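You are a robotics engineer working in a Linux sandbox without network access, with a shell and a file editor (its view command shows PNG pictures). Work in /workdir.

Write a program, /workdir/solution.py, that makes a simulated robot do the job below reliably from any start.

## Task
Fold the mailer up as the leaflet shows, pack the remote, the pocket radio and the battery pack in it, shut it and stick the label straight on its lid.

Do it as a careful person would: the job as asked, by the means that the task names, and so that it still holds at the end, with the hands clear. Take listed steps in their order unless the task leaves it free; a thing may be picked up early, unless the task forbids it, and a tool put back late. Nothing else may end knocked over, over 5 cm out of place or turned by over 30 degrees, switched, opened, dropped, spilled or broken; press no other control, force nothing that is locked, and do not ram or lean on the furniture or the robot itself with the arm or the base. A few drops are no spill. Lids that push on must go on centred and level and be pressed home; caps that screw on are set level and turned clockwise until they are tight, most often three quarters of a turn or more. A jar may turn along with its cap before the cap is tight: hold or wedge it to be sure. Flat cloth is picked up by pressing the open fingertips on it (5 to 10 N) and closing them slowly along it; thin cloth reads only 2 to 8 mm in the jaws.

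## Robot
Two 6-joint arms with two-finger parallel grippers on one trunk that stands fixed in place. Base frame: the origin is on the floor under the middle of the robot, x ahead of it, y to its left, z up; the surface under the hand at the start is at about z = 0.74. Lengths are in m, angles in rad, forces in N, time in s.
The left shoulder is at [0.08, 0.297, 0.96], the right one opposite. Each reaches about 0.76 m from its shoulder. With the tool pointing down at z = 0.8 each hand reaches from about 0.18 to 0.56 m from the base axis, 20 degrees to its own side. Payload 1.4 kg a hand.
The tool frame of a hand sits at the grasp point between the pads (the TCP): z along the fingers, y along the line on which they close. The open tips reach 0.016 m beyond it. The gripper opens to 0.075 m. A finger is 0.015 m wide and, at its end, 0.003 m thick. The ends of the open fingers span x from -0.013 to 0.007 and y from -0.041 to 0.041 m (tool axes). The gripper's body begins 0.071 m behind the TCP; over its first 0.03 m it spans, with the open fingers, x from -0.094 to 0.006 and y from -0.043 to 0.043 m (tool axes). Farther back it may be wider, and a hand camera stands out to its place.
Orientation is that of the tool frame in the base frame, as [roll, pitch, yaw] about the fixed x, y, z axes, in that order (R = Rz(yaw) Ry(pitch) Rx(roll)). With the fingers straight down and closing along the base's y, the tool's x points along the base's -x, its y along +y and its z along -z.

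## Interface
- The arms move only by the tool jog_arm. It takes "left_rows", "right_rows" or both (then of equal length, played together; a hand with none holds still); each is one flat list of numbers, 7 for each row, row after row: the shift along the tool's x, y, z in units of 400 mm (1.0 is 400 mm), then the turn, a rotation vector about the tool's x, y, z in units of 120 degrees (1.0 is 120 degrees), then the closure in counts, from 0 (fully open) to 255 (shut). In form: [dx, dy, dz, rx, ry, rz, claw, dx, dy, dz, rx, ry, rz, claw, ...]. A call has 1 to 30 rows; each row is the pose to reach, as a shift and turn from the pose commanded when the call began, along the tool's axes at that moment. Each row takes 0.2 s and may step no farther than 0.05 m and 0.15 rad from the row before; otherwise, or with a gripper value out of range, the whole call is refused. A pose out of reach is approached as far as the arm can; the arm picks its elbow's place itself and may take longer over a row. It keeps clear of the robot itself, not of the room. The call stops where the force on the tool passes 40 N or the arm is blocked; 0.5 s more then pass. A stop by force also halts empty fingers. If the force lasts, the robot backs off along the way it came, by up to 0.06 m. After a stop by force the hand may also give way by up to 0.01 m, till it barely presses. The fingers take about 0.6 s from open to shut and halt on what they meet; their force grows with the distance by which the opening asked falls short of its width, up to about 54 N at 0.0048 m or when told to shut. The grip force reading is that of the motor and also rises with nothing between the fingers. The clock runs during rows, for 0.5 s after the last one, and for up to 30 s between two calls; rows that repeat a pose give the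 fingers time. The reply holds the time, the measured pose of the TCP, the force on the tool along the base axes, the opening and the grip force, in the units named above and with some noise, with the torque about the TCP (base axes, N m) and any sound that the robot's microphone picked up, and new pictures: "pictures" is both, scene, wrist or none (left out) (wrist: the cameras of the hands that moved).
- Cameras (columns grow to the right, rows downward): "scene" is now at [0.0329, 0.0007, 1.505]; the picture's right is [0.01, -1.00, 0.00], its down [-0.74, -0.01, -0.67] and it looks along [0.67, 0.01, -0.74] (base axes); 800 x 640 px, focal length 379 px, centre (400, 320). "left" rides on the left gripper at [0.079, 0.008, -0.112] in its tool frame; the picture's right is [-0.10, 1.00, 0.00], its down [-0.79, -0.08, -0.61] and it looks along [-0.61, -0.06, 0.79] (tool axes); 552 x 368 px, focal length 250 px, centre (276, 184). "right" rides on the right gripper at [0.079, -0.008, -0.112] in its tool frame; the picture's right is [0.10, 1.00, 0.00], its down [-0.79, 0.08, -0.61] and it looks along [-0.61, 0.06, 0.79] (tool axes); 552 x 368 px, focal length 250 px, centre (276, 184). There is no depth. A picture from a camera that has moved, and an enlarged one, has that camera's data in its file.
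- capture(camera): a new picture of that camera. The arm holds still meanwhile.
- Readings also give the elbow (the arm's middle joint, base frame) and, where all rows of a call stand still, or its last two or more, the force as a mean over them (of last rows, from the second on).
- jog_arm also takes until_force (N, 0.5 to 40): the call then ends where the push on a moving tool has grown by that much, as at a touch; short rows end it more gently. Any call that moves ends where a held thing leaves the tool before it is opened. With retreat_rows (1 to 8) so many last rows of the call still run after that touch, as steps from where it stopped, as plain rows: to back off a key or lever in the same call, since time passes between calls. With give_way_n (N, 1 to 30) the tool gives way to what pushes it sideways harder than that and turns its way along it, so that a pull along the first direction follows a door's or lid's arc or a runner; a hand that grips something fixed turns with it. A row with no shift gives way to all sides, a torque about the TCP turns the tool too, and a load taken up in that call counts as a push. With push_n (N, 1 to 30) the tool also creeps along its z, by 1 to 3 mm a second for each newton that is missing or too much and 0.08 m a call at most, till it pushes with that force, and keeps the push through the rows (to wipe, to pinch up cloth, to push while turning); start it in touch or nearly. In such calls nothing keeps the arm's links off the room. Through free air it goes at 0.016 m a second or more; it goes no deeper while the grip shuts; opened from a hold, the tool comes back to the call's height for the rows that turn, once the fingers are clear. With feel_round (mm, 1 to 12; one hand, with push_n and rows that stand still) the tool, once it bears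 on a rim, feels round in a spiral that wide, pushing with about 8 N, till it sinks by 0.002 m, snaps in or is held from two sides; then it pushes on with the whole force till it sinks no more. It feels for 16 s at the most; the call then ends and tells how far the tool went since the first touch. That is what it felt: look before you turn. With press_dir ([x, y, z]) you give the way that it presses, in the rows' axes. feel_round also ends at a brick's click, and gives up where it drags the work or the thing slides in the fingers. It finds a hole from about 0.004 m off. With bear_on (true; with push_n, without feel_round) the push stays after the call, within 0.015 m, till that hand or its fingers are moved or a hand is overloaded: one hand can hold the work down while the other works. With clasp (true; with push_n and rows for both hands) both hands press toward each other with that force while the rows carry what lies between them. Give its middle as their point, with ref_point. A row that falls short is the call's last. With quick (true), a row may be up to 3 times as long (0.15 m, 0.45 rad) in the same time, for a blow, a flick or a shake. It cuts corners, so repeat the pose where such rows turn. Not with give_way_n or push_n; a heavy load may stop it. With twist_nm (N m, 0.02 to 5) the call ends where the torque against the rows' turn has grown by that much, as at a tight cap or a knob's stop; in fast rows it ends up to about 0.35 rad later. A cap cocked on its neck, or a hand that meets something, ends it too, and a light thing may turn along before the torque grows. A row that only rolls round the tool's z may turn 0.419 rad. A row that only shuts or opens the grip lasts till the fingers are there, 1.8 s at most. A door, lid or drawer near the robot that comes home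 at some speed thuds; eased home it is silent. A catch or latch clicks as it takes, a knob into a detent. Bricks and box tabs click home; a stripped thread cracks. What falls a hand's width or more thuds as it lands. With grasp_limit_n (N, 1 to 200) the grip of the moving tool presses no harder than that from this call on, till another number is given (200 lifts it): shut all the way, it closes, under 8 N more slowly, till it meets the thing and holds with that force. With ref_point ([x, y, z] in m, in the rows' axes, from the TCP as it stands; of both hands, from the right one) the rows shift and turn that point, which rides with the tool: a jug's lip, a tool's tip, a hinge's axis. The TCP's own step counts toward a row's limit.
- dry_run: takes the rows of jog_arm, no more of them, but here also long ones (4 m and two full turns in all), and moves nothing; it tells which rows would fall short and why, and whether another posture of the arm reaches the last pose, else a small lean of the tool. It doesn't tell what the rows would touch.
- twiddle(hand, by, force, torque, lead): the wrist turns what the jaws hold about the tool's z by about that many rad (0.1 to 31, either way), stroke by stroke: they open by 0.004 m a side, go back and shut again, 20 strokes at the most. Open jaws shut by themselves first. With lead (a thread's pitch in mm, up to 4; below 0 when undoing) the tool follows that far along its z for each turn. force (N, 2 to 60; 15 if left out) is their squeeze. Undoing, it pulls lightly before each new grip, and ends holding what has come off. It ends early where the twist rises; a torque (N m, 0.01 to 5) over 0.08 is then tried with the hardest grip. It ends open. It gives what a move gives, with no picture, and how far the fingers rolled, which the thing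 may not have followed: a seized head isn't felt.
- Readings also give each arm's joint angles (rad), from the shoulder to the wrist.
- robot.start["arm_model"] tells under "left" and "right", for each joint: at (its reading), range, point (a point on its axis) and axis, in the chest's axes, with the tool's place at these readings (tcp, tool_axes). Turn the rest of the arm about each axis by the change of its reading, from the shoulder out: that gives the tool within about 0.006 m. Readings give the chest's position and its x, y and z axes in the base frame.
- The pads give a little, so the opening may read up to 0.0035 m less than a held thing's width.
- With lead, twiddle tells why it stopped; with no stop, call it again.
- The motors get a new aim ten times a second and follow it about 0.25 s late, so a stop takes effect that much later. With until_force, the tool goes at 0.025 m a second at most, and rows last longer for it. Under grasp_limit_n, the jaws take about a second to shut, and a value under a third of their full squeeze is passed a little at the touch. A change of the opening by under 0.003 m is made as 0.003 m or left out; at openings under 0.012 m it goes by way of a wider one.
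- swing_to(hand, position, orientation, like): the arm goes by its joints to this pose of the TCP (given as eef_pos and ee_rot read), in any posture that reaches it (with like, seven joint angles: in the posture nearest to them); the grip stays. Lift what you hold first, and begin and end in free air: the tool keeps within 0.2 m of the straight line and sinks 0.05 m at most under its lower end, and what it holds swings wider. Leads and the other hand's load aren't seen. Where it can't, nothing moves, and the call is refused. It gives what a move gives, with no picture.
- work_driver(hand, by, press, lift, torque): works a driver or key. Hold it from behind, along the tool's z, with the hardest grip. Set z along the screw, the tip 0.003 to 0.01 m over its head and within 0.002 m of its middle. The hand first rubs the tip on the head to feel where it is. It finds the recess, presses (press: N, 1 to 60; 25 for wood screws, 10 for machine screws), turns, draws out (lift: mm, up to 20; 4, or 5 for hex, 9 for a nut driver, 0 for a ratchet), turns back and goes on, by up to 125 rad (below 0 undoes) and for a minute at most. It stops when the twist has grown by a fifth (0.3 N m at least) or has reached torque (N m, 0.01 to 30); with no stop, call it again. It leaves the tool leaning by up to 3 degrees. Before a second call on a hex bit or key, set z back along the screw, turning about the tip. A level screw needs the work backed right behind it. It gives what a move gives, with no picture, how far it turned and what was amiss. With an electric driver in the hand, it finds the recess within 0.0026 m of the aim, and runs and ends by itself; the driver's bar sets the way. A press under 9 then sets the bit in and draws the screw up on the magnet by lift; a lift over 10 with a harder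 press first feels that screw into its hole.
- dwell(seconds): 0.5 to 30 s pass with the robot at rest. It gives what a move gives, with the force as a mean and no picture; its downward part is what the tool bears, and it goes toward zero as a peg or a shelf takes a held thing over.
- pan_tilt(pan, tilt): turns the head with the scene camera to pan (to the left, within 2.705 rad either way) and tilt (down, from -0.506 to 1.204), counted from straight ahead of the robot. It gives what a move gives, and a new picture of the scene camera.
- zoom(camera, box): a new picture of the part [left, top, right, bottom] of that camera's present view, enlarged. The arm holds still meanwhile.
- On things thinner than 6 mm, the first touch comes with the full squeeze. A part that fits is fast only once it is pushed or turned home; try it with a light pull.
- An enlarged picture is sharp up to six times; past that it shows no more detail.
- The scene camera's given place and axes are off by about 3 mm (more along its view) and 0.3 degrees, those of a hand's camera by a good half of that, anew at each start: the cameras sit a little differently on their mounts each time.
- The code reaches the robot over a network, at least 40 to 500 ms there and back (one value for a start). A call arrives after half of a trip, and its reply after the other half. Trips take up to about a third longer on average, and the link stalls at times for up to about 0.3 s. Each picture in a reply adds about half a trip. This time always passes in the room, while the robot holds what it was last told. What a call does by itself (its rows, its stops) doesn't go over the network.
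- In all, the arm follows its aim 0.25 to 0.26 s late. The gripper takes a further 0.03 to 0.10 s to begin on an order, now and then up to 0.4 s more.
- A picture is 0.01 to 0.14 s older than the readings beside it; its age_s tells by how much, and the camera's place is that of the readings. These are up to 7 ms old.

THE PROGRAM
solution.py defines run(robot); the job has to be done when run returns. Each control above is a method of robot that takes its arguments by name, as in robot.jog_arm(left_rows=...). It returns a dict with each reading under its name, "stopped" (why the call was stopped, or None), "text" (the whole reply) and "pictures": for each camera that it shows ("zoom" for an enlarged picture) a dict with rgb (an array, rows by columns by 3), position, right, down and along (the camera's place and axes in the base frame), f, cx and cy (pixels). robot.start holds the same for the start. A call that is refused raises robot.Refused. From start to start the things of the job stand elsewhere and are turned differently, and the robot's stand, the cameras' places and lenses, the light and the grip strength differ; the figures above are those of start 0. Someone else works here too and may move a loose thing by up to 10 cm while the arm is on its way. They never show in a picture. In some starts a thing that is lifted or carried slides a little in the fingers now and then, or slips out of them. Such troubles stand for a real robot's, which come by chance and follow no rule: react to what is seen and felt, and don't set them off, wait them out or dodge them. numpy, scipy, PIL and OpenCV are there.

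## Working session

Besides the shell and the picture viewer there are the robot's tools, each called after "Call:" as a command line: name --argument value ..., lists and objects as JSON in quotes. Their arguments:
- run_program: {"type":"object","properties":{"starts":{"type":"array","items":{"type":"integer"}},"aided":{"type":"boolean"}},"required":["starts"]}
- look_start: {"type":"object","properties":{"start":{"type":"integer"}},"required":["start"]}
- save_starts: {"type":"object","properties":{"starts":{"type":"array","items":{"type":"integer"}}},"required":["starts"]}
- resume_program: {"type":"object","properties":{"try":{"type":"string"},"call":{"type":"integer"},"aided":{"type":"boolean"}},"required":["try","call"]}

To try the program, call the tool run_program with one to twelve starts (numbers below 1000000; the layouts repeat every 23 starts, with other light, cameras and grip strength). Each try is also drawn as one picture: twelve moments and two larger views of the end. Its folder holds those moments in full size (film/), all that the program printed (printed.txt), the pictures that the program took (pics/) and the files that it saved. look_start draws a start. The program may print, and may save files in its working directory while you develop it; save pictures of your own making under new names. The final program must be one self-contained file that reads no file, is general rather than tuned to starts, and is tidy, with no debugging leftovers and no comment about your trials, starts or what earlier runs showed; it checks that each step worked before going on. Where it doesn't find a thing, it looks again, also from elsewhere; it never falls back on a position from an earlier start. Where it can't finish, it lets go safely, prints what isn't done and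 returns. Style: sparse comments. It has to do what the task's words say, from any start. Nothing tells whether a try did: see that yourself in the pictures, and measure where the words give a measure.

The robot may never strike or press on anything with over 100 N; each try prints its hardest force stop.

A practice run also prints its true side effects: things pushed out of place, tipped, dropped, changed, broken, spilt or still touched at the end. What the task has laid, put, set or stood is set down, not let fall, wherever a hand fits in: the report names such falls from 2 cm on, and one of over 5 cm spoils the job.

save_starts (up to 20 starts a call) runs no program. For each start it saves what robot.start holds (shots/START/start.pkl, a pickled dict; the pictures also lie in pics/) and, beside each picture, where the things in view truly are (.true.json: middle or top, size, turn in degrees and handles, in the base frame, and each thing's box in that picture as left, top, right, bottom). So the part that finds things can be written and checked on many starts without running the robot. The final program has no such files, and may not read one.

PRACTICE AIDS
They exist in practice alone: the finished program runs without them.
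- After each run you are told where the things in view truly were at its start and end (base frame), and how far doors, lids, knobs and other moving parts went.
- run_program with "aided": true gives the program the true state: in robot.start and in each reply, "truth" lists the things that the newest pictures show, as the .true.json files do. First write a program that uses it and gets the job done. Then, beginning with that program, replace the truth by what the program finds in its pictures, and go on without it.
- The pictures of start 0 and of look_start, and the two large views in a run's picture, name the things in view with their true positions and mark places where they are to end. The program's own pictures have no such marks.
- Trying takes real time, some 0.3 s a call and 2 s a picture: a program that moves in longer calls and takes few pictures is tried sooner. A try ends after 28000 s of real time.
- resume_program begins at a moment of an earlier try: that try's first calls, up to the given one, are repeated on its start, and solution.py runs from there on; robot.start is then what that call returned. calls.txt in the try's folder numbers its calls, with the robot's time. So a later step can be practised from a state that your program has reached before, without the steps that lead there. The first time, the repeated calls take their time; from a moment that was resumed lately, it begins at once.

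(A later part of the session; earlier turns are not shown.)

```bash
cd /workdir; cat src/g_fold.py
```

```text
# ---------------------------------------------------------------- holding the mailer
def sin(degrees):
    return np.sin(rad(degrees))


def cos(degrees):
    return np.cos(rad(degrees))


def side_of(job, arm):
    """The sign of the mailer's x on this arm's side, and the letter of the panels there."""
    return (-1, 'L') if arm is job.left else (1, 'R')


def inward(job, arm, tip, azimuth, tilt, roll=0.0):
    """A pose written for the right hand; the left hand gets its mirror image."""
    if arm is job.left:
        return job.tool((-tip[0], tip[1], tip[2]), 180 - azimuth, tilt, -roll)
    return job.tool(tip, azimuth, tilt, roll)


def by_finger(job, T, gap, toward):
    """Shift a pose so that the open finger on the given side is where the shut tips were."""
    return shifted(T, -np.sign(T[:3, 1] @ job.way(*toward)) * gap / 2 * T[:3, 1])


def hold_down(job, arm, xs, ys, azimuths, avoid, states, claw=SHUT, tilts=(35, 20, 45, 10), rolls=(0, 180, -30, 30, -60, 60, -90, 90), first=None, z=CARD * 1000, force=17):
    """Press the card on the table, clear of the other hand's stroke; that hand goes to `first` meanwhile."""
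    def stroke(x, y, *turn):
        return [inward(job, arm, (x, y, z + 2), *turn)] * len(states)
    option, _ = choose(job, arm, stroke, (xs, ys, azimuths, tilts, rolls), states, gap_for(claw), avoid, 'a place to hold the mailer')
    arm.held = stroke(*option)[0]
    go_both(job, {arm: (shifted(arm.held, 0.025 * UP), claw), **({other(job, arm): first} if first else {})})
    job.bot.move({arm: [shifted(arm.held, 0.007 * UP), arm.pressing(arm.held, -2 * UP), arm.pressing(arm.held, -force * UP)]}, speed=0.1)
    say(job, arm, 'hold')


def let_go(job, arm, lift=0.025):
    job.bot.move({arm: [arm.held, shifted(arm.held, lift * UP)]})


def clamp_pose(job, arm, out, z):
    return inward(job, arm, (20, -64 - out, z), 180, arm.slant)


def clamp(job, arm, slant=30):
    """Take the front wall by its faces, stand it upright and press it on the table."""
    out, arm.slant = 33 * cos(job.angles['front']), slant
    go(job, arm, clamp_pose(job, arm, out, 85), OPEN)
    job.bot.move({arm: [clamp_pose(job, arm, out, 14), (clamp_pose(job, arm, out, 11), claw_for(0.045))]})
    job.bot.move({arm: (clamp_pose(job, arm, 0, 10), SHUT)}, speed=0.02, rest=6, grasp_limit_n=35)
    say(job, arm, f'clamped {arm.gap}')
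    if not 0.0005 < arm.gap < 0.007:
        raise Trouble('the front wall is not in the fingers')
    arm.held = clamp_pose(job, arm, 0, 6)
    job.bot.move({arm: arm.pressing(arm.held, -15 * UP)}, speed=0.1)
    job.angles['front'] = 89


def unclamp(job, arm):
    job.bot.move({arm: clamp_pose(job, arm, 0, 11)})
    job.bot.grip({arm: OPEN}, grasp_limit_n=200)
    job.bot.move({arm: [clamp_pose(job, arm, 8, 20), clamp_pose(job, arm, 8, 85)]})


# ---------------------------------------------------------------- folding
def front_edge(angle):
    return vec(-64 - 65.3 * cos(angle), 65.3 * sin(angle))


def by_corner(job, T, gap, corner, lean):
    """Lean a pose sideways, and shift it so that the corner of its nearer finger is at the given place."""
    R = rot(job.way(0, rad(lean), 0)) @ T[:3, :3]
    return pose(R, job.at(*corner) - R @ vec(0.0065, -np.sign(R[:, 1] @ job.way(0, 1, 0)) * gap / 2, TIP))


def front_pad(job, arm, angle, tilt, x, lean):
    """One open finger lies against the front wall's edge, its tip reaching under the wall."""
    s, slope = side_of(job, arm)[0], min(tilt, 90 - angle)
    y, z = front_edge(angle) + 14 * vec(sin(slope), -cos(slope))
    return by_corner(job, inward(job, arm, (0, 0, 0), 90, tilt, -90), 0.075, (s * x, y, max(z, 5)), s * lean)


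def front_push(job, arm, angle, *option):
    """The aim that drives the wall on; while the edge rides on the pad it is also pushed toward its crease."""
    along, across = np.interp(angle, (10, 25, 60, 140), (1, 7, 7, 5)), np.interp(angle, (10, 18, 35, 55), (2, 5, 5, 0))
    force = job.way(0, along * sin(angle) + across * cos(angle), along * cos(angle) - across * sin(angle))
    return arm.pressing(front_pad(job, arm, angle, *option), force, job.at(side_of(job, arm)[0] * option[1], *front_edge(angle)))


def crease_front(job):
    """One finger presses the base while the other draws the front wall's edge up."""
    bot, arm = job.bot, job.right

    def pinch(x, y, z, tilt):
        return by_corner(job, job.tool((0, 0, 0), 90, tilt, -90), arm.gap, (x, y, z), 22)

    def near_pad():
        return apply(inv(job.B) @ arm.now, [0.0065, -np.sign(arm.now[:3, 1] @ job.way(0, 1, 0)) * arm.gap / 2, TIP]) * 1000

    def follow_pad():
        job.B = shifted(job.B, job.way(0, near_pad()[1] - edge, 0) / 1000)

    def turned(angle):
        return hinge(job.at(0, -64, 1.5), job.way(-1, 0, 0), rad(angle - first)) @ pinch(x, edge, height, 3)

    def lifted(angle):
        return arm.pressing(turned(angle), job.way(0, 1, -20), job.at(x, -60, 3))
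    first, height = 0, 0
    edge = front_edge(job.angles.get('front', 0))[0]
    go(job, job.left, rest_pose(job.left))
    go(job, arm, pinch(30, -137, 35, 8), OPEN)
    bot.move({arm: pinch(30, -137, 6, 8)})
    bot.settle({arm: pinch(30, -137, 6, 8)}, 0.002, 1)
    bot.move({arm: arm.pressing(pinch(30, -137, 0, 8), -1.5 * UP, job.at(30, -137, 0))}, speed=0.04, rest=1)
    say(job, arm, f'down {near_pad()}')
    for ahead in (3, 8, 13, 18):
        bot.move({arm: arm.pressing(pinch(38 + ahead, edge + ahead, 0, 8), job.way(1.5, 1.5, -1.5), job.at(41, edge, 0))}, speed=0.04)
        say(job, arm, f'touch {near_pad()}')
        if near_pad()[1] > edge + 1.5:
            break
    follow_pad()
    x = near_pad()[0]
    bot.move({arm: [arm.pressing(pinch(x, edge, 0, 3), job.way(0, 0.5, -4)), lifted(0)]}, speed=0.08)
    say(job, arm, f'pressed {near_pad()}')
    bot.move({arm: (lifted(0), claw_for(0.065))}, grasp_limit_n=28, rest=2)
    say(job, arm, f'squeezed {arm.gap} {near_pad()}')
    follow_pad()
    last = next(a for a in range(48, 0, -2) if arm.slack(arm.joints_for(turned(a), arm.q, -0.3)[0]) > 0.12)
    for part in (((7, 0.062), (14, 0.059), (21, 0.057)), ((28, 0.057), (35, 0.057)), (((35 + last) / 2, 0.057), (last, 0.057))):
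        bot.move({arm: [(lifted(a), claw_for(g)) for a, g in part]}, speed=0.07)
        say(job, arm, f'lifted {arm.gap} {bot.reply["right_gripper_force"]} {near_pad()}')
        if bot.reply['stopped'] or arm.gap < 0.058:
            break
    bot.wait(4)
    say(job, arm, f'waited {arm.gap}')
    bot.move({arm: (shifted(arm.now, 0.002 * UP), claw_for(0.057))})
    bot.grip({arm: OPEN}, grasp_limit_n=200)
    bot.move({arm: [shifted(arm.aim, job.way(0, -0.012, 0.015)), pinch(x, -150, 70, 0)]})
    job.look(front=26)


def behind_back(x, angle, r, out=0):
    """A point on the outer face of the back wall and lid, r from the crease."""
    return x, 64 + r * cos(angle) + out * sin(angle), r * sin(angle) - out * cos(angle)


def raise_back(job):
    """The right hand rocks the blank on its front crease; the left gets under the lid's wing and lifts."""
    bot, left, right = job.bot, job.left, job.right

    def pad(angle, azimuth, twist, x=-120):
        return by_finger(job, job.tool(behind_back(x, angle, 150), azimuth, 60 + min(angle, 30) / 4, twist * angle - 90), 0.075, (0, 0, -1))
    arc = (2, 15, 35, 60, 80, 95)
    option, swept = choose(job, left, lambda *o: [pad(a, *o) for a in arc], ((25, 30, 20, 35), (0.4, 0.3, 0.5, 0.2, 0)),
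                           [{'back': a + 9} for a in arc], 0.075, name='the lid')
    right.held = job.tool((30, -110, 5), 90, 0, -90)
    go_both(job, {left: (shifted(pad(2, *option, -175), 0.02 * UP), OPEN), right: (shifted(right.held, 0.05 * UP), SHUT)})
    bot.move({right: [shifted(right.held, 0.007 * UP), right.pressing(right.held, -6 * UP)]}, speed=0.1)
    say(job, right, 'seesaw')
    bot.move({left: [pad(2, *option, -175), pad(2, *option)]})
    let_go(job, right, 0.06)
    say(job, left, 'under'); sync()
    hold_down(job, right, (0, 20, 40), (25, 18), (160, 140, 180, 120), swept, [{'back': a + 5} for a in arc])
    bot.move({left: [left.pressing(pad(a, *option), job.way(1, 0, 0) + 3 * job.normal('back', back=a)) for a in (15, 30, 45, 60, 75, 85, 95)]}, speed=0.1)
    say(job, left, 'lifted')
    bot.wait(3)
    bot.move({left: [pad(a, *option) for a in (75, 60, 45, 35)] + [pad(32, *option, -185)]})
    let_go(job, right)
    job.look(back=48)


def overfold_back(job):
    """Push the back wall far over, and give the crease time to set."""
    bot, left, right = job.bot, job.left, job.right
    start = job.angles['back'] - 12

    def tip(angle, turn, x, roll):
        def at(*values):
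            return np.interp(angle, (start + 8, 90, 130, 150), values)
        return job.tool(behind_back(at(-120, x, x, x), angle, at(140, 115, 55, 50), 3), at(22, -20, -25, -25) + turn, at(58, 48, 40, 30), at(-90, roll, roll, roll))

    def press(angle, force, slide):
        return left.pressing(tip(angle, *option), force * job.normal('back', back=angle) - slide * job.way(0, cos(angle), sin(angle)))

    def reached():
        _, y, z = job.tip_of(left) - vec(0, 64, 1.5)
        return np.degrees(np.arctan2(z, y) + np.arcsin(4 / np.hypot(y, z)))
    arc = np.r_[np.linspace(start, 90, 4), 110, 130, 142, 155]
    option, swept = choose(job, left, lambda *o: [tip(a, *o) for a in arc], ((0, 8, -8, 16), (-20, -40, 0), (-90, -60, -30, 0, -120)),
                           [{'back': a + 14 * (a < 75)} for a in arc], name='the lid')
    hold_down(job, right, (205, 195), (10, -10), (180, 165, 195, 150), swept, [{'back': a} for a in arc], OPEN, rolls=(0, 180),
              first=(shifted(tip(start, *option), job.way(-0.05, 0, 0)), SHUT))
    bot.move({left: [tip(a, *option) for a in arc[:4]] + [press(a, f, 0.8 * f) for a, f in ((100, 2), (115, 4), (130, 6), (138, 7))]})
    say(job, left, f'138 {reached()}')
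    force = 9
    for _ in range(7):
        force += np.clip(0.4 * (154 - reached()), -3, 3)
        bot.move({left: press(155, force, 1.5)}, speed=0.05, rest=6)
        say(job, left, f'pressed {force} {reached()}')
    bot.move({left: [tip(a, *option) for a in (150, 138, 125, 112, 100, 90, 78, 66)]})
    let_go(job, right)
    job.look(back=92)


def raise_front(job, arm):
    """One open finger gets under the creased front wall and pushes it over."""
    bot, holder = job.bot, other(job, arm)
    for last, ys, gap in ((86, (-8, 0), 0.075), (140, (25, 32), 0.045)):
        arc = np.linspace(job.angles['front'] - 6, last, 6)
        states = [{'front': a + 3} for a in arc]
        option, swept = choose(job, arm, lambda *o: [front_pad(job, arm, a, *o) for a in arc], ((20, 15, 10, 25), (35, 20, 50), (20, 12)), states, 0.075, name='the front wall')
        hold_down(job, holder, (30, 50, 70), ys, (180,), swept, states, claw_for(gap), (35, 28, 42, 20), (0, 180),
                  first=(shifted(front_pad(job, arm, arc[0], *option), job.way(0, -0.015, 0.003)), OPEN))
        bot.move({arm: front_pad(job, arm, arc[0], *option), holder: holder.pressing(holder.held, job.way(0, -3, -17))})
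        bot.move({arm: [front_push(job, arm, a, *option) for a in np.linspace(arc[0], last, 11)[1:]]}, speed=0.1)
        say(job, arm, f'front {last}')
        bot.wait(4)
        bot.move({arm: [front_pad(job, arm, a, *option) for a in np.linspace(last - 10, 0.55 * last - 18, 5)]})
        let_go(job, holder)
        job.look(front=0.55 * last)


def fold_ear(job, arm, kind):
    s, letter = side_of(job, arm)
    ear, t = kind + letter, -1 if kind == 'fear' else 1

    def tip(angle, first, last, tilt, roll):
        point = job.on(ear, s * 145, t * 90, -4, **{ear: angle}) * [s, 1, 1]
        return inward(job, arm, point, 180 + t * np.interp(angle, (0, 150), (first, last)), tilt, roll)
    first = min(job.angles.get(ear, 0), 0) - 25
    arc, holder = (first, 0, 30, 60, 90, 120, 145), other(job, arm)
    option, _ = choose(job, arm, lambda *o: [tip(a, *o) for a in arc], ((40, 25, 10, -5), (-20, -35, 0, -50), (45, 35, 55, 63), (90, 45, 0, 135, 180)),
                       [{ear: max(a, first + 25)} for a in arc], 0, holder.balls(holder.q, 0), 'an ear')
    go(job, arm, tip(first, *option), SHUT)
    job.bot.move({arm: [arm.pressing(tip(a, *option), (3.5 - a / 100) * job.normal(ear, **{ear: a})) for a in np.linspace(first + 30, 148 + 4 * t, 10)]}, speed=0.12)
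    say(job, arm, ear)
    job.bot.wait(5)
    job.bot.move({arm: [tip(a, *option) for a in (135, 120, 100, 80, 60, 45)]})
    job.look(**{ear: 80})


def lean_back(job, arm, panel, angle, force):
    """Push the lid away from the robot, out of the hands' way; `panel` is the one whose crease gives."""
    holder, first = other(job, arm), job.angles.get(panel, 0) + 7

    def tip(a, azimuth, tilt, roll):
        return inward(job, arm, job.on('lid', 70, 225, 6, **{panel: a}), azimuth, tilt, roll)
    arc = np.linspace(first, angle, 4)
    option, _ = choose(job, arm, lambda *o: [tip(a, *o) for a in arc], ((115, 100, 130), (55, 45, 65), (90, 0, -90, 45)),
                       [{panel: a - 3} for a in arc], 0, holder.balls(holder.q, 0), 'the lid')
    go(job, arm, tip(first, *option), SHUT)
    job.bot.move({arm: [arm.pressing(tip(a, *option), -force * job.normal('lid', **{panel: a})) for a in arc[1:]]}, speed=0.1, rest=int(3 * force))
    say(job, arm, 'leant')
    job.bot.move({arm: [tip(a, *option) for a in arc[-2::-1]]})
    job.look(**{panel: (angle + first) / 2})


def stand_back(job, arm):
    """Folding the ears lets the back wall sag; push it upright again."""
    holder = other(job, arm)

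    def tip(angle, azimuth, tilt, roll, x):
        return inward(job, arm, behind_back(x, angle, 150, 3), azimuth, tilt, roll)
    first = job.angles['back'] - 10
    option, _ = choose(job, arm, lambda *o: [tip(first, *o[:3], 170), tip(first, *o), tip(97, *o)], ((180, 195, 165), (50, 40, 60), (90, 45, 0), (75,)),
                       [{}, {}, {'back': 92}], 0, holder.balls(holder.q, 0), 'the lid')
    go(job, arm, tip(first, *option[:3], 170), SHUT)
    job.bot.move({arm: [tip(first, *option), tip(101, *option)]}, speed=0.1)
    say(job, arm, 'back upright')
    job.bot.move({arm: [tip(first, *option), tip(first, *option[:3], 170)]}, speed=0.1)
    job.look(back=82)


def side_pose(job, arm, tip, tilt, gap, y, lean):
    """The hand leans toward the robot, clear of the lid; `tip` is the inner fingertip."""
    T = inward(job, arm, (tip[0], y, tip[2]), 180, tilt, 90)
    T = hinge(apply(T, [0, 0, TIP]), job.way(1, 0, 0), rad(lean)) @ T
    return by_finger(job, T, gap, (-side_of(job, arm)[0], 0, 0))


def on_side(job, outer, rolled, r):
    """A point on the outer face of the side, r beyond the top of the outer wall."""
    return job.on('innerR' if r > 0 else 'outerR', 168 + r, 0, -3, outerR=outer, topR=min(rolled, 90), innerR=max(rolled - 90, 0))


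def side_push(job, arm, outer, rolled, r, tilt, gap, force, place):
    """A row in which the inner fingertip pushes on the side; from the level position on it pushes straight down."""
    slope = outer + (min(rolled, 180 - outer) if r > 0 else 0)
    push = force * job.way(-side_of(job, arm)[0] * sin(slope), 0, cos(slope))
    return arm.pressing(side_pose(job, arm, on_side(job, outer, rolled, r), tilt, gap, *place), push), claw_for(gap)


def side_place(job, arm, steps, state):
    letter, holder = side_of(job, arm)[1], other(job, arm)
    return choose(job, arm, lambda *place: [side_pose(job, arm, tip, tilt, gap, *place) for tip, tilt, gap in steps], ((-15, -25, -35), (12, 20, 28)),
                  [state] * len(steps), max(s[2] for s in steps), holder.balls(holder.q, 0), 'the side', [n + letter for n in ('outer', 'top', 'inner', 'fear', 'bear')])[0]


def crease_side(job, arm):
    """The clamp tips the box so that a finger gets under the side; the finger lifts the outer wall and folds its top over."""
    bot, holder = job.bot, other(job, arm)
    s, letter = side_of(job, arm)
    lift = [(a, 0, -18, 58 - a / 4, 0, 6) for a in (17, 25, 37, 45, 62, 70, 82, 90)]
    fold = [(90, 5, 15, 35, 0, 5), (90, 10, 38, 32, 0, 5), (90, 35, 38, 25, 0, 5), (90, 60, 38, 20, 0, 5), (80, 85, 38, 20, 0, 5), (74, 98, 38, 20, 0, 5)]
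    place = side_place(job, arm, [((245, 0, 10), 58, 0)] + [(on_side(job, *p[:3]), *p[3:5]) for p in lift[::7] + fold[1::2]], {})

    def under(x, z):
        return side_pose(job, arm, (x, 0, z), 58, 0, *place)
    go(job, arm, under(260, 16), SHUT)
    bot.move({holder: [holder.held, hinge(job.at(-s * job.half_width(-s), 0, 0), job.way(0, -s, 0), np.arctan(58 / (238 + job.half_width(-s)))) @ holder.held]})
    say(job, holder, 'tilted')
    bot.move({arm: [under(245, 10), under(210, 10)]}, speed=0.08)
    bot.move({holder: [holder.held, holder.pressing(holder.held, -15 * UP)]}, speed=0.1)
    bot.move({arm: [arm.pressing(under(x, 10), job.way(-3 * s, 0, 3)) for x in (185, 165, 148)] + [side_push(job, arm, *p, place) for p in lift]}, speed=0.09)
    say(job, arm, 'outer up')
    for p in fold:
        bot.move({arm: side_push(job, arm, *p, place)}, speed=0.06)
        say(job, arm, f'fold {p}')
    bot.wait(4)
    say(job, arm, 'held')
    bot.move({arm: [side_pose(job, arm, on_side(job, outer, rolled, 42), 35, 0, *place) for outer, rolled in ((60, 100), (54, 80), (48, 60), (42, 50))]})
    job.look(**{'outer' + letter: 50, 'top' + letter: 60, 'inner' + letter: 10})


def latch_side(job, arm):
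    """The open fingers straddle the side, roll the inner wall down and squeeze its tabs into the slots."""
    bot = job.bot
    s, letter = side_of(job, arm)
    outer, rolled = job.angles['outer' + letter], job.angles['top' + letter] + job.angles['inner' + letter]
    level = max(rolled, 90)
    steps = [(outer - 8, rolled - 12, 42, 45, 0.06, 0), (outer + 5, rolled, 42, 42, 0.06, 2), (72, (rolled + level) / 2, 42, 30, 0.06, 3), (88, level, 42, 12, 0.056, 4),
             (90, level + 8, 40, 0, 0.054, 6), (90, 118, 42, 0, 0.052, 8), (90, 135, 42, 0, 0.042, 10)]
    place = side_place(job, arm, [(on_side(job, *p[:3]), *p[3:5]) for p in steps[::2]], {'back': 90})
    go(job, arm, *side_push(job, arm, *steps[0], place))
    for p in steps[1:]:
        bot.move({arm: side_push(job, arm, *p, place)}, speed=0.06)
        say(job, arm, f'roll {p}')
    checkpoint(job, 'straddle' + letter)
    holder = other(job, arm)

    def squeeze(gap, z, force):
        T = side_pose(job, arm, (104.7 - 1000 * gap, 0, z), 0, gap, *place)
        bot.move({arm: (arm.pressing(T, -force * UP), claw_for(gap)), holder: holder.pressing(holder.held, -8 * UP)}, speed=0.04, rest=2)
        say(job, arm, f'gap {gap} {arm.gap} {bot.reply[arm.hand + "_gripper_force"]}')
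    bot.heard = []
    for gap in (0.033, 0.026, 0.019):
        squeeze(gap, 20, 4)
    for last in (0.0105, 0.01, 0.0095, 0.009):
        for gap, z, force in ((0.014, 20, 2), (last, 16, 5), (last, 5, 8)):
            squeeze(gap, z, force)
        bot.wait(1)
        if bot.heard:
            break
    bot.move({arm: (side_pose(job, arm, (87, 0, 12), 0, 0.026, *place), claw_for(0.026))}, speed=0.05)
    bot.move({arm: side_pose(job, arm, (87, 0, 95), 0, 0.026, *place)})
    job.look(**{'outer' + letter: 90, 'top' + letter: 85, 'inner' + letter: 95, 'back': 90})


def side_grip(job, arm, avoid=None, states=None):
    """Where to hold a finished side: the place along it, and the hand's lean."""
    return choose(job, arm, lambda *o: [side_pose(job, arm, (100, 0, 20), 0, 0, *o)] * len(states or [0]), ((-15, -30, 0), (30, 40, 50, 20)), states, 0.01, avoid,
                  'a side wall', [n + side_of(job, arm)[1] for n in ('outer', 'top', 'inner', 'fear', 'bear')])[0]


def hold_side(job, arm, grip):
    """Take a finished side between the fingers and press it on the table."""
    arm.held, arm.clear = (side_pose(job, arm, (100, 0, z), 0, 0, *grip) for z in (20, 88))
    go(job, arm, arm.clear, claw_for(0.04))
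    job.bot.move({arm: arm.held})
    job.bot.grip({arm: SHUT}, grasp_limit_n=200)
    say(job, arm, f'side held {arm.gap}')


def carry(job, arm, goal):
    """The holding hand takes the box to a new place and presses it down there."""
    step = goal @ inv(job.B)
    way = [shifted(T, 0.006 * UP) for T in (arm.held, step @ arm.held)] if max(np.divide(apart(job.B, goal), (0.005, 0.03))) > 1 else []
    arm.held, job.B = step @ arm.held, goal
    job.bot.move({arm: way + [arm.held]}, speed=0.12)
    job.bot.move({arm: arm.pressing(arm.held, -14 * UP)}, speed=0.1)
    say(job, arm, 'carried'); sync()


def leave_side(job, arm):
    job.bot.move({arm: arm.held})
    job.bot.grip({arm: claw_for(0.035)})
    job.bot.move({arm: arm.clear})


def by_faces(job, panel, state, point, direction, flip, back=0):
    """The pose that holds a panel at `point`, the fingers lying in its plane along `direction` (degrees, flat blank)."""
    along = vec(cos(direction), sin(direction), 0)
    T = tool_at(vec(*point, 1.5) / 1000 - back * along, along, flip * np.cross(UP, along))
    return panel_frames(job.B, {**job.angles, **state})[panel] @ T
```

```bash
cd /workdir; cat src/h_shut.py src/i_pack.py src/j_label.py
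```

```text
# ---------------------------------------------------------------- the lid
def twist(job, arm, panel, point, directions, most):
    """Take a panel by its faces and turn it about its crease, as far as the wrist allows."""
    bot, holder = job.bot, other(job, arm)
    first, lid = job.angles.get(panel, 0), job.angles.get('lid', 0)

    def held(angle, direction, flip, back=0):
        return by_faces(job, panel, {panel: angle, 'lid': np.interp(angle, (first, first + 40), (lid, 0))}, point, direction, flip, back)
    arc = np.linspace(first, 0.88 * most - 10, 4)
    option, _ = choose(job, arm, lambda *o: [held(first, *o, 0.045)] + [held(a, *o) for a in arc], (directions, (1, -1)),
                       [{panel: a} for a in (first, *arc)], 0.003, holder.balls(holder.q, 0), 'a fold of the lid', [panel])
    angles = np.arange(most, first, -2)
    q = arm.joints_for(np.array([held(a, *option) for a in angles]), arm.chain.at, -0.3)[0]
    last = angles[np.argmax((arm.slack(q) > 0.06) & (gap_to_balls(arm.balls(q, 0), holder.balls(holder.q, 0)).min(1) > 0))]
    go(job, arm, held(first, *option, 0.045), claw_for(0.05))
    bot.move({arm: held(first, *option)})
    bot.grip({arm: SHUT}, grasp_limit_n=200)
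    say(job, arm, f'{panel} held {arm.gap}')
    bot.move({arm: [held(a, *option) for a in np.linspace(first, last, 10)[1:]]}, speed=0.12)
    say(job, arm, f'{panel} {last}')
    bot.wait(4)
    job.angles.update({panel: 0.57 * last, 'lid': 0})
    bot.move({arm: [held(a, *option) for a in np.linspace(last, 0.58 * last, 5)[1:]]})
    bot.grip({arm: claw_for(0.025)})
    bot.move({arm: held(0.58 * last, *option, 0.05)})


def pinch_wing(job, arm):
    """With one finger behind the lid, the hand pushes its wing over and squeezes it, so that it stays turned in."""
    bot, holder = job.bot, other(job, arm)
    wing = 'wing' + side_of(job, arm)[1]

    def pinch(angle, tilt, roll, out=0, gap=None):
        gap = gap or (40 * sin(angle) + 8) / 1000
        return inward(job, arm, (92 + 40 * cos(angle) + out, 70 - 500 * gap, 140), 180, tilt, roll), claw_for(gap)
    first = job.angles[wing] - 8
    option, _ = choose(job, arm, lambda *o: [pinch(first, *o, 22)[0], pinch(160, *o)[0]], ((55, 62, 48, 40), (0, 180)), [{}, {}], 0.03, holder.balls(holder.q, 0),
                       'a wing', [wing])
    go(job, arm, *pinch(first, *option, 22))
    for part in ((first, 75, 90), (110, 130), (145, 160)):
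        bot.move({arm: [pinch(a, *option) for a in part]}, speed=0.08, rest=2)
        say(job, arm, f'pinch {part[-1]} {arm.gap}')
    bot.wait(5)
    bot.move({arm: [pinch(145, *option, 0, 0.04), pinch(125, *option, 0, 0.075)]}, speed=0.05, rest=2)
    bot.move({arm: pinch(65, *option, 22, 0.075)}, speed=0.12)
    job.look(**{wing: 90})


def fold_wing(job, arm):
    s, letter = side_of(job, arm)
    twist(job, arm, 'wing' + letter, (s * 120, 203), [-90 - s * tilt for tilt in (70, 62, 55)], 130)
    pinch_wing(job, arm)


def astride(job, arm, lid, flap, lean, side, roll, gap=None, r=43):
    """One fingertip on the tuck flap and the other on the lid; with a gap given, only the one on the lid touches."""
    y, z = job.on('flap', 0, 253.3 + r, -1, lid=lid, flap=flap)[1:]
    across, normal = vec(cos(lean), sin(lean)), vec(cos(lid), sin(lid))
    if gap is None:
        gap = min(75, (vec(64 - y, 66.7 - z) @ normal + 2) / (across @ normal))
        y, z = vec(y, z) + gap / 2 * across
    else:
        y, z = job.on('lid', 0, 222, -1, lid=lid)[1:] - gap / 2 * across
    T = inward(job, arm, (0, y, z), 180, side, roll)
    return hinge(apply(T, [0, 0, TIP]), job.way(1, 0, 0), rad(lean)) @ T, claw_for(gap / 1000)


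def shut_lid(job, arm):
    """The fingers straddle lid and flap, fold the flap under, lead it in behind the front wall and press the lid home."""
    bot = job.bot
    steps = [(0, job.angles['flap'] - 14, 0), (0, 60, 0), (0, 75, 0), (0, 90, 0), (0, 105, 0), (5, 116, 2), (20, 116, 10), (35, 116, 18), (50, 116, 25), (62, 116, 31), (70, 114, 35)]
    option, _ = choose(job, arm, lambda *o: [astride(job, arm, *p, *o)[0] for p in steps[::2]], ((30, 20, 40, 10), (0, 180)),
                       [{'lid': p[0], 'flap': p[1]} for p in steps[::2]], 0.045, None, 'the lid', ['lid', 'flap'])
    go(job, arm, *astride(job, arm, *steps[0], *option))
    for lid, flap, lean in steps[1:]:
        T, claw = astride(job, arm, lid, flap, lean, *option)
        down = np.interp(flap, (50, 85), (2, 9)) if lid < 10 else 9
        bot.move({arm: (arm.pressing(T, job.way(0, np.interp(lid, (0, 15, 35, 70), (0, -2, 0, 3)), -down)), claw)}, speed=0.08)
        say(job, arm, f'tuck {lid} {flap} {arm.gap}')
    look(job, 'in', (0, -20, 60), 0.13)
    checkpoint(job, 'in')
    for lid, lean, gap, force in ((72, 30, 60, 4), (80, 25, 72, 5), (88, 20, 72, 6), (91, 20, 72, 10)):
        T, claw = astride(job, arm, lid, 90, lean, *option, gap)
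        bot.move({arm: (arm.pressing(T, -force * UP), claw)}, speed=0.05)
        say(job, arm, f'shut {lid} {arm.gap}')
    bot.wait(5)
    say(job, arm, 'waited')
    bot.move({arm: [T, shifted(T, 0.06 * UP)]}, speed=0.08)
    job.look(lid=90, flap=90)


# ---------------------------------------------------------------- the things to pack
# Where each thing goes in the box (mm), and how far the hand leans toward the front to keep off the walls.
PACKING = {'remote': (0, 39, 16), 'battery pack': (52, -22, -10), 'radio': (-28, -22, -14)}


def thing_grip(F, pitch, flip, at, above=0.0):
    """The pose that holds a thing lying at F by its long sides."""
    along = vec(sin(pitch), 0, -cos(pitch))
    T = tool_at(vec(at, 0, 0.003 + 0.0065 * abs(sin(pitch))), along, flip * np.cross(along, vec(0, 1, 0)))
    return shifted(F @ T, above * UP)


def plan_shift(job, name, goal):
    """How to take a thing so that it can be set down at the goal: the turn of its frame in the grasp, and the grip."""
    size, F = SIZES[name], job.places[name]

    def turn(quarters, lean, skew):
        return pose(p=size[1] / 2 * abs(sin(lean)) * UP / 2) @ pose(rot([0, 0, rad(90 * quarters + skew)]) @ rot([rad(lean), 0, 0]))

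    def stroke(quarters, lean, skew, *grip):
        return [thing_grip(G, *grip, h) for G, h in ((F @ turn(quarters, lean, skew), 0.06), (F @ turn(quarters, lean, skew), 0), (goal, 0.1), (goal, 0))]
    quarters = (0, 1, 2, 3) if size[0] < 0.06 else (0, 2)
    for leans, skews, ats in (((0,), (0,), (0,)), ((0, 10, -10), (0, 14, -14), (0, -0.2 * size[0], 0.2 * size[0]))):
        try:
            option, _ = choose(job, job.left, stroke, (quarters, leans, skews, (0, 12, -12, 24, -24, 34, -34, 43, -43), (1, -1), ats),
                               gap=size[1] + 0.012, name='the ' + name, skip=[name], least=-0.008)
            return turn(*option[:3]), option[3:]
        except Trouble:
            pass
    return None, None


def draw_near(job, name):
    """A fingertip behind one end of a thing draws that end toward the shoulder."""
    arm, size, F = job.left, SIZES[name], job.places[name]
    away = np.sign(F[:3, 1] @ (F[:3, 3] - arm.chain.point[0]))

    def stroke(end, tilt, roll):
        tip = apply(F, [end * (size[0] / 2 - 0.016), away * (size[1] / 2 + 0.008 + size[2] * sin(tilt) / cos(tilt)), 0.006])
        azimuth = azimuth_from(arm, tip)
        T = tool_at(tip, heading(azimuth, tilt), heading(azimuth, tilt - 90)) @ pose(rot([0, 0, rad(roll)]))
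        return [shifted(T, up * UP - back * heading(azimuth, 90)) for back, up in ((0, 0.035), (0, 0), (0.075, 0), (0.065, 0.04))]
    option, _ = choose(job, arm, stroke, ((1, -1, 0), (30, 15, 38, 46, 54), (0, 90, -90)), name='the ' + name, skip=[name])
    way = stroke(*option)
    go(job, arm, way[0], SHUT)
    job.bot.move({arm: way[1:]}, speed=0.08)


def holds(arm, name):
    return abs(arm.gap + 0.001 - SIZES[name][1]) < 0.007


def take(job, name, goal):
    """Pick a thing up; gives its grip, or None if it has to be looked for again."""
    bot, arm, size = job.bot, job.left, SIZES[name]
    turn, grip = plan_shift(job, name, goal)
    if grip is None:
        draw_near(job, name)
        return None
    F = job.places[name]
    view = bot.hand_view(arm, go(job, arm, thing_grip(F @ turn, *grip, 0.06), claw_for(min(0.075, size[1] + 0.026)), pictures='wrist'))
    seen = job.spot(view, name, F[:3, 3])
    audit_thing(job, view, name, seen)
    if seen is not None:
        spin = wrap(yaw_of(seen) - yaw_of(F), np.pi / 2 if size[0] < 0.06 else np.pi)
        if np.linalg.norm(seen[:3, 3] - F[:3, 3]) > 0.015 or abs(spin) > rad(12):
            return None
        F = flat_pose(*seen[:2, 3], yaw_of(F) + spin / 2)
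    bot.move({arm: [thing_grip(F @ turn, *grip, h) for h in (0.025, 0.001)]}, speed=0.1)
    bot.settle({arm: thing_grip(F @ turn, *grip)}, 0.002, 1)
    bot.grip({arm: SHUT}, grasp_limit_n=35)
    say(job, arm, f'gripped {name} {arm.gap}')
    if not holds(arm, name):
        bot.grip({arm: OPEN})
    bot.move({arm: thing_grip(F @ turn, *grip, 0.035)}, speed=0.1)
    return grip if holds(arm, name) else None


def set_down(job, name, goal, grip, height):
    """Carry the held thing over the goal, see how it sits in the fingers, and set it down."""
    bot, arm, size = job.bot, job.left, SIZES[name]
    in_hand, radius = inv(thing_grip(np.eye(4), *grip)), size[2] / 2 + 0.002
    arm.load = np.c_[apply(in_hand, [(x * (size[0] / 2 - radius), y * (size[1] / 2 - radius), size[2] / 2) for x in (-1, -0.5, 0, 0.5, 1) for y in (-1, 1)]), [radius] * 10]
    del job.things[name]
    try:
        view = bot.hand_view(arm, go(job, arm, thing_grip(goal, *grip, height), pictures='wrist'))
    finally:
        arm.load = np.zeros((0, 4))
    if holds(arm, name):
        F = arm.now @ in_hand
        view.T = flat_pose(0, 0, 0) @ inv(F) @ view.T
        view.T[:2, 3] += F[:2, 3]
        seen = find_thing(view, cv2.dilate(robot_mask(bot.hand_view(arm, bot.reply), [arm], 0), np.ones((5, 5))), name, F[:2, 3] - 0.12, F[:2, 3] + 0.12)
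        slid = 0 if seen is None else np.clip(seen[0, 3] - F[0, 3], -0.04, 0.04)
        audit_thing(job, view, name, seen, slid)
        grip = (*grip[:2], grip[2] - slid)
        bot.move({arm: [thing_grip(goal, *grip, h) for h in (height - 0.01, 0.02)]}, speed=0.1)
        bot.settle({arm: thing_grip(goal, *grip, 0.018)}, 0.002, 1)
        bot.move({arm: shifted(arm.aim, -0.02 * UP)}, speed=0.04, rest=1)
        say(job, arm, f'set {name} {arm.gap}')
    bot.move({arm: (shifted(arm.now, 0.001 * UP), claw_for(size[1] + 0.009))}, rest=3)
    bot.move({arm: [shifted(arm.aim, h * UP) for h in (0.025, height)]}, speed=0.1)


def parking_places(job, name, busy):
    """Free places on the table, the handiest first."""
    size, F, shoulder = SIZES[name], job.places[name], job.left.chain.point[0]
    outline = np.array([(x, y, 0) for x in np.linspace(-0.5, 0.5, 5) for y in (-0.5, 0.5)]) * size
    others, found = [block for n, block in job.things.items() if n != name], []
    for x in np.arange(0.3, 0.58, 0.02):
        for y in np.arange(0.1, job.high[1], 0.02):
            for yaw in rad([0, 45, 90, 135]):
                P = apply(flat_pose(x, y, yaw), outline)
                balls = np.c_[P + 0.005 * UP, np.zeros(len(P))]
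                room = min((P[:, :2] - job.low).min() - 0.025, (job.high - P[:, :2]).min() - 0.025, gap_to_blocks(balls, others).min() - 0.035, gap_to_balls(balls, busy).min() - 0.008)
                reach = np.hypot(x - shoulder[0], y - shoulder[1])
                found.append((-30 * min(room, 0) + 4 * max(reach - 0.42, 0) + np.hypot(x - F[0, 3], y - F[1, 3]) + 0.03 * abs(wrap(yaw - yaw_of(F), np.pi)), x, y, yaw))
    return [flat_pose(*f[1:]) for f in sorted(found)[:12]]


def in_the_way(job, name, busy):
    return gap_to_blocks(busy, [job.things[name]]).min() < 0


def clear_away(job, busy):
    """Move the things out of the space that `busy` fills with balls."""
    for name in sorted(PACKING, key=lambda n: -job.places[n][1, 3]):
        for attempt in range(7):
            if not in_the_way(job, name, busy):
                break
            goal = parking_places(job, name, busy)[attempt // 2]
            grip = take(job, name, goal)
            if grip:
                set_down(job, name, goal, grip, 0.045)
                job.note(name, goal)
            job.free_view()
            job.search(name)
        else:
            raise Trouble(f'the {name} could not be moved out of the way')


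def in_box(job, name):
    """Where the thing lies in the box, in the mailer's frame; None if it is not seen there."""
    view = job.bot.overview(corners(job.B, job.angles))
    mask = robot_mask(view, job.bot.arms)
    fill_hull(mask, view, apply(panel_frames(job.B, job.angles)['front'], PLATES[1]), 1)
    F = find_thing(view, mask, name, job.B[:2, 3] - 0.12, job.B[:2, 3] + 0.12, z=TABLE + CARD)
    audit_thing(job, view, name, F)
    if F is not None and (abs(apply(inv(job.B), F[:3, 3])[:2]) < (0.09, 0.06)).all():
        return inv(job.B) @ job.note(name, F)


def pack(job, name):
    x, y, lean = PACKING[name]
    for _ in range(6):
        job.search(name)
        goal = job.B @ pose(rot([rad(lean), 0, 0]), (x / 1000, y / 1000, CARD + SIZES[name][1] / 2 * abs(sin(lean))))
        grip = take(job, name, goal)
        if grip:
            set_down(job, name, goal, grip, 0.095)
        job.free_view()
        job.look()
        if in_box(job, name) is not None:
            return
    raise Trouble(f'the {name} is not in the mailer')


# ---------------------------------------------------------------- the label
LABEL = vec(0.076, 0.114)
NIP = 0.012
LID_TOP = 0.0675


def tab_pose(F, turn, flip, pitch, back=0):
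    """The pose that holds the free end of a label lying at F, bent up by `pitch`; the fingers lie at `turn` to its length."""
    along = vec(-sin(turn), cos(turn), 0)
    tip = pose(rot([-rad(pitch), 0, 0]), (0.024 * np.clip(turn / 60, -1, 1), NIP - LABEL[1] / 2, 0))
    return F @ tip @ tool_at(-back * along, along, flip * np.cross(UP, along))


def scoop(job, F, grip, pitch):
    """Rows that bring the lower finger under the label's free end, lift that end and shut on it."""
    below = NIP * sin(pitch) / cos(pitch) + 0.005
    gap = (below + 0.008) / cos(pitch)
    return [(shifted(by_finger(job, tab_pose(F, *grip, pitch, back), g, (0, 0, -1)), z * UP), claw_for(g))
            for back, z, g in ((0.045, -below, gap), (0, -below, gap), (0, 0.002, gap), (0, 0.002, 0))]


def label_goal(job):
    return job.B @ pose(p=(0.02, 0.001, LID_TOP))


def lowered(job, grip, pitch, slope, above=0):
    """The held label's far end is over its place while the label slopes down to it."""
    free = LABEL[1] - NIP
    return tab_pose(label_goal(job) @ pose(p=(0, free * (1 - cos(slope)), free * sin(slope) + above)), *grip, pitch)


def label_grip(job, F):
    def stroke(turn, flip, taking, laying):
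        return [T for T, _ in scoop(job, F, (turn, flip), taking)[:2]] + [lowered(job, (turn, flip), laying, s, 0.01) for s in (laying + 12, 2)]
    (turn, flip, taking, laying), _ = choose(job, job.right, stroke, ((0, 15, -15, 30, -30, 45), (-1, 1), (40, 30, 50, 58), (25, 32, 40, 48, 56)), gap=0.02, name='the label', skip=['lid', 'flap'])
    return (turn, flip), taking, laying


def take_label(job, F, grip, pitch):
    bot, arm = job.bot, job.right
    rows = scoop(job, F, grip, pitch)
    go(job, arm, *rows[0])
    lab('before', F)
    wsnap(job, arm, 'before')
    bot.move({arm: rows[1]}, speed=0.06)
    bot.settle({arm: rows[1][0]})
    lab('under', F)
    wsnap(job, arm, 'under')
    bot.move({arm: rows[2]}, speed=0.03)
    wsnap(job, arm, 'scooped')
    bot.move({arm: rows[3]}, speed=0.015, rest=3)
    lab('shut', F)
    wsnap(job, arm, 'shut')
    free = LABEL[1] - NIP
    bot.move({arm: [tab_pose(F @ pose(p=(0, free * (1 - cos(a)), free * sin(a) + h)), *grip, pitch) for a, h in ((15, 0), (30, 0), (pitch + 10, 0), (pitch + 10, 0.03))]}, speed=0.06)
    lab('peeled', F)
    wsnap(job, arm, 'peeled')


def lay_label(job, grip, pitch):
    bot, left, right = job.bot, job.left, job.right
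    hanging = pitch + 14
    bot.move({right: [lowered(job, grip, pitch, hanging, h) for h in (0.05, 0.012)]}, speed=0.1)
    lab('hover')
    wsnap(job, right, 'hover')
    checkpoint(job, 'hover')
    for slope in (hanging, 0.6 * hanging, 10, 2):
        bot.move({right: lowered(job, grip, pitch, slope)}, speed=0.04)
        lab(f'slope {slope}')
        wsnap(job, right, 'slope')
    hold_down(job, left, (-20,), (25, 35), (180, 165, 195), right.balls(right.q, 0.02), [{}], z=LID_TOP * 1000, force=10)
    lab('pressed')
    bot.move({right: (by_finger(job, lowered(job, grip, pitch, 3), 0.014, (0, 0, -1)), claw_for(0.014))}, speed=0.03, rest=3)
    lab('opened')
    for out in (0.008, 0.03):
        bot.move({right: shifted(right.aim, job.way(0, -out, 0.1 * out))}, speed=0.04)
        lab('out')


def rub_label(job):
    bot, left, right = job.bot, job.left, job.right
    let_go(job, left)
    hold_down(job, left, (65,), (0,), (180,), None, [{}], z=LID_TOP * 1000, force=14)

    def tip(x, y, z=0, force=0, way=0):
        return right.pressing(inward(job, right, (20 + x, y, LID_TOP * 1000 + z), 180, 25, 90), force * job.way(0, 0.5 * way, -1))
    go(job, right, tip(0, 15, 30), SHUT)
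    for x, first, last in ((0, 15, -52), (0, -10, 52), (-24, 50, -52), (24, -50, 52)):
        way = np.sign(last - first)
        bot.move({right: [tip(x, first, 12), tip(x, first, 0, 7), tip(x, first, 0, 7, way), tip(x, last, 0, 7, way), tip(x, last, 0, 2), tip(x, last, 12)]}, speed=0.08)
        lab('rubbed')
    bot.move({right: tip(x, last, 50)})
    let_go(job, left, 0.05)
```

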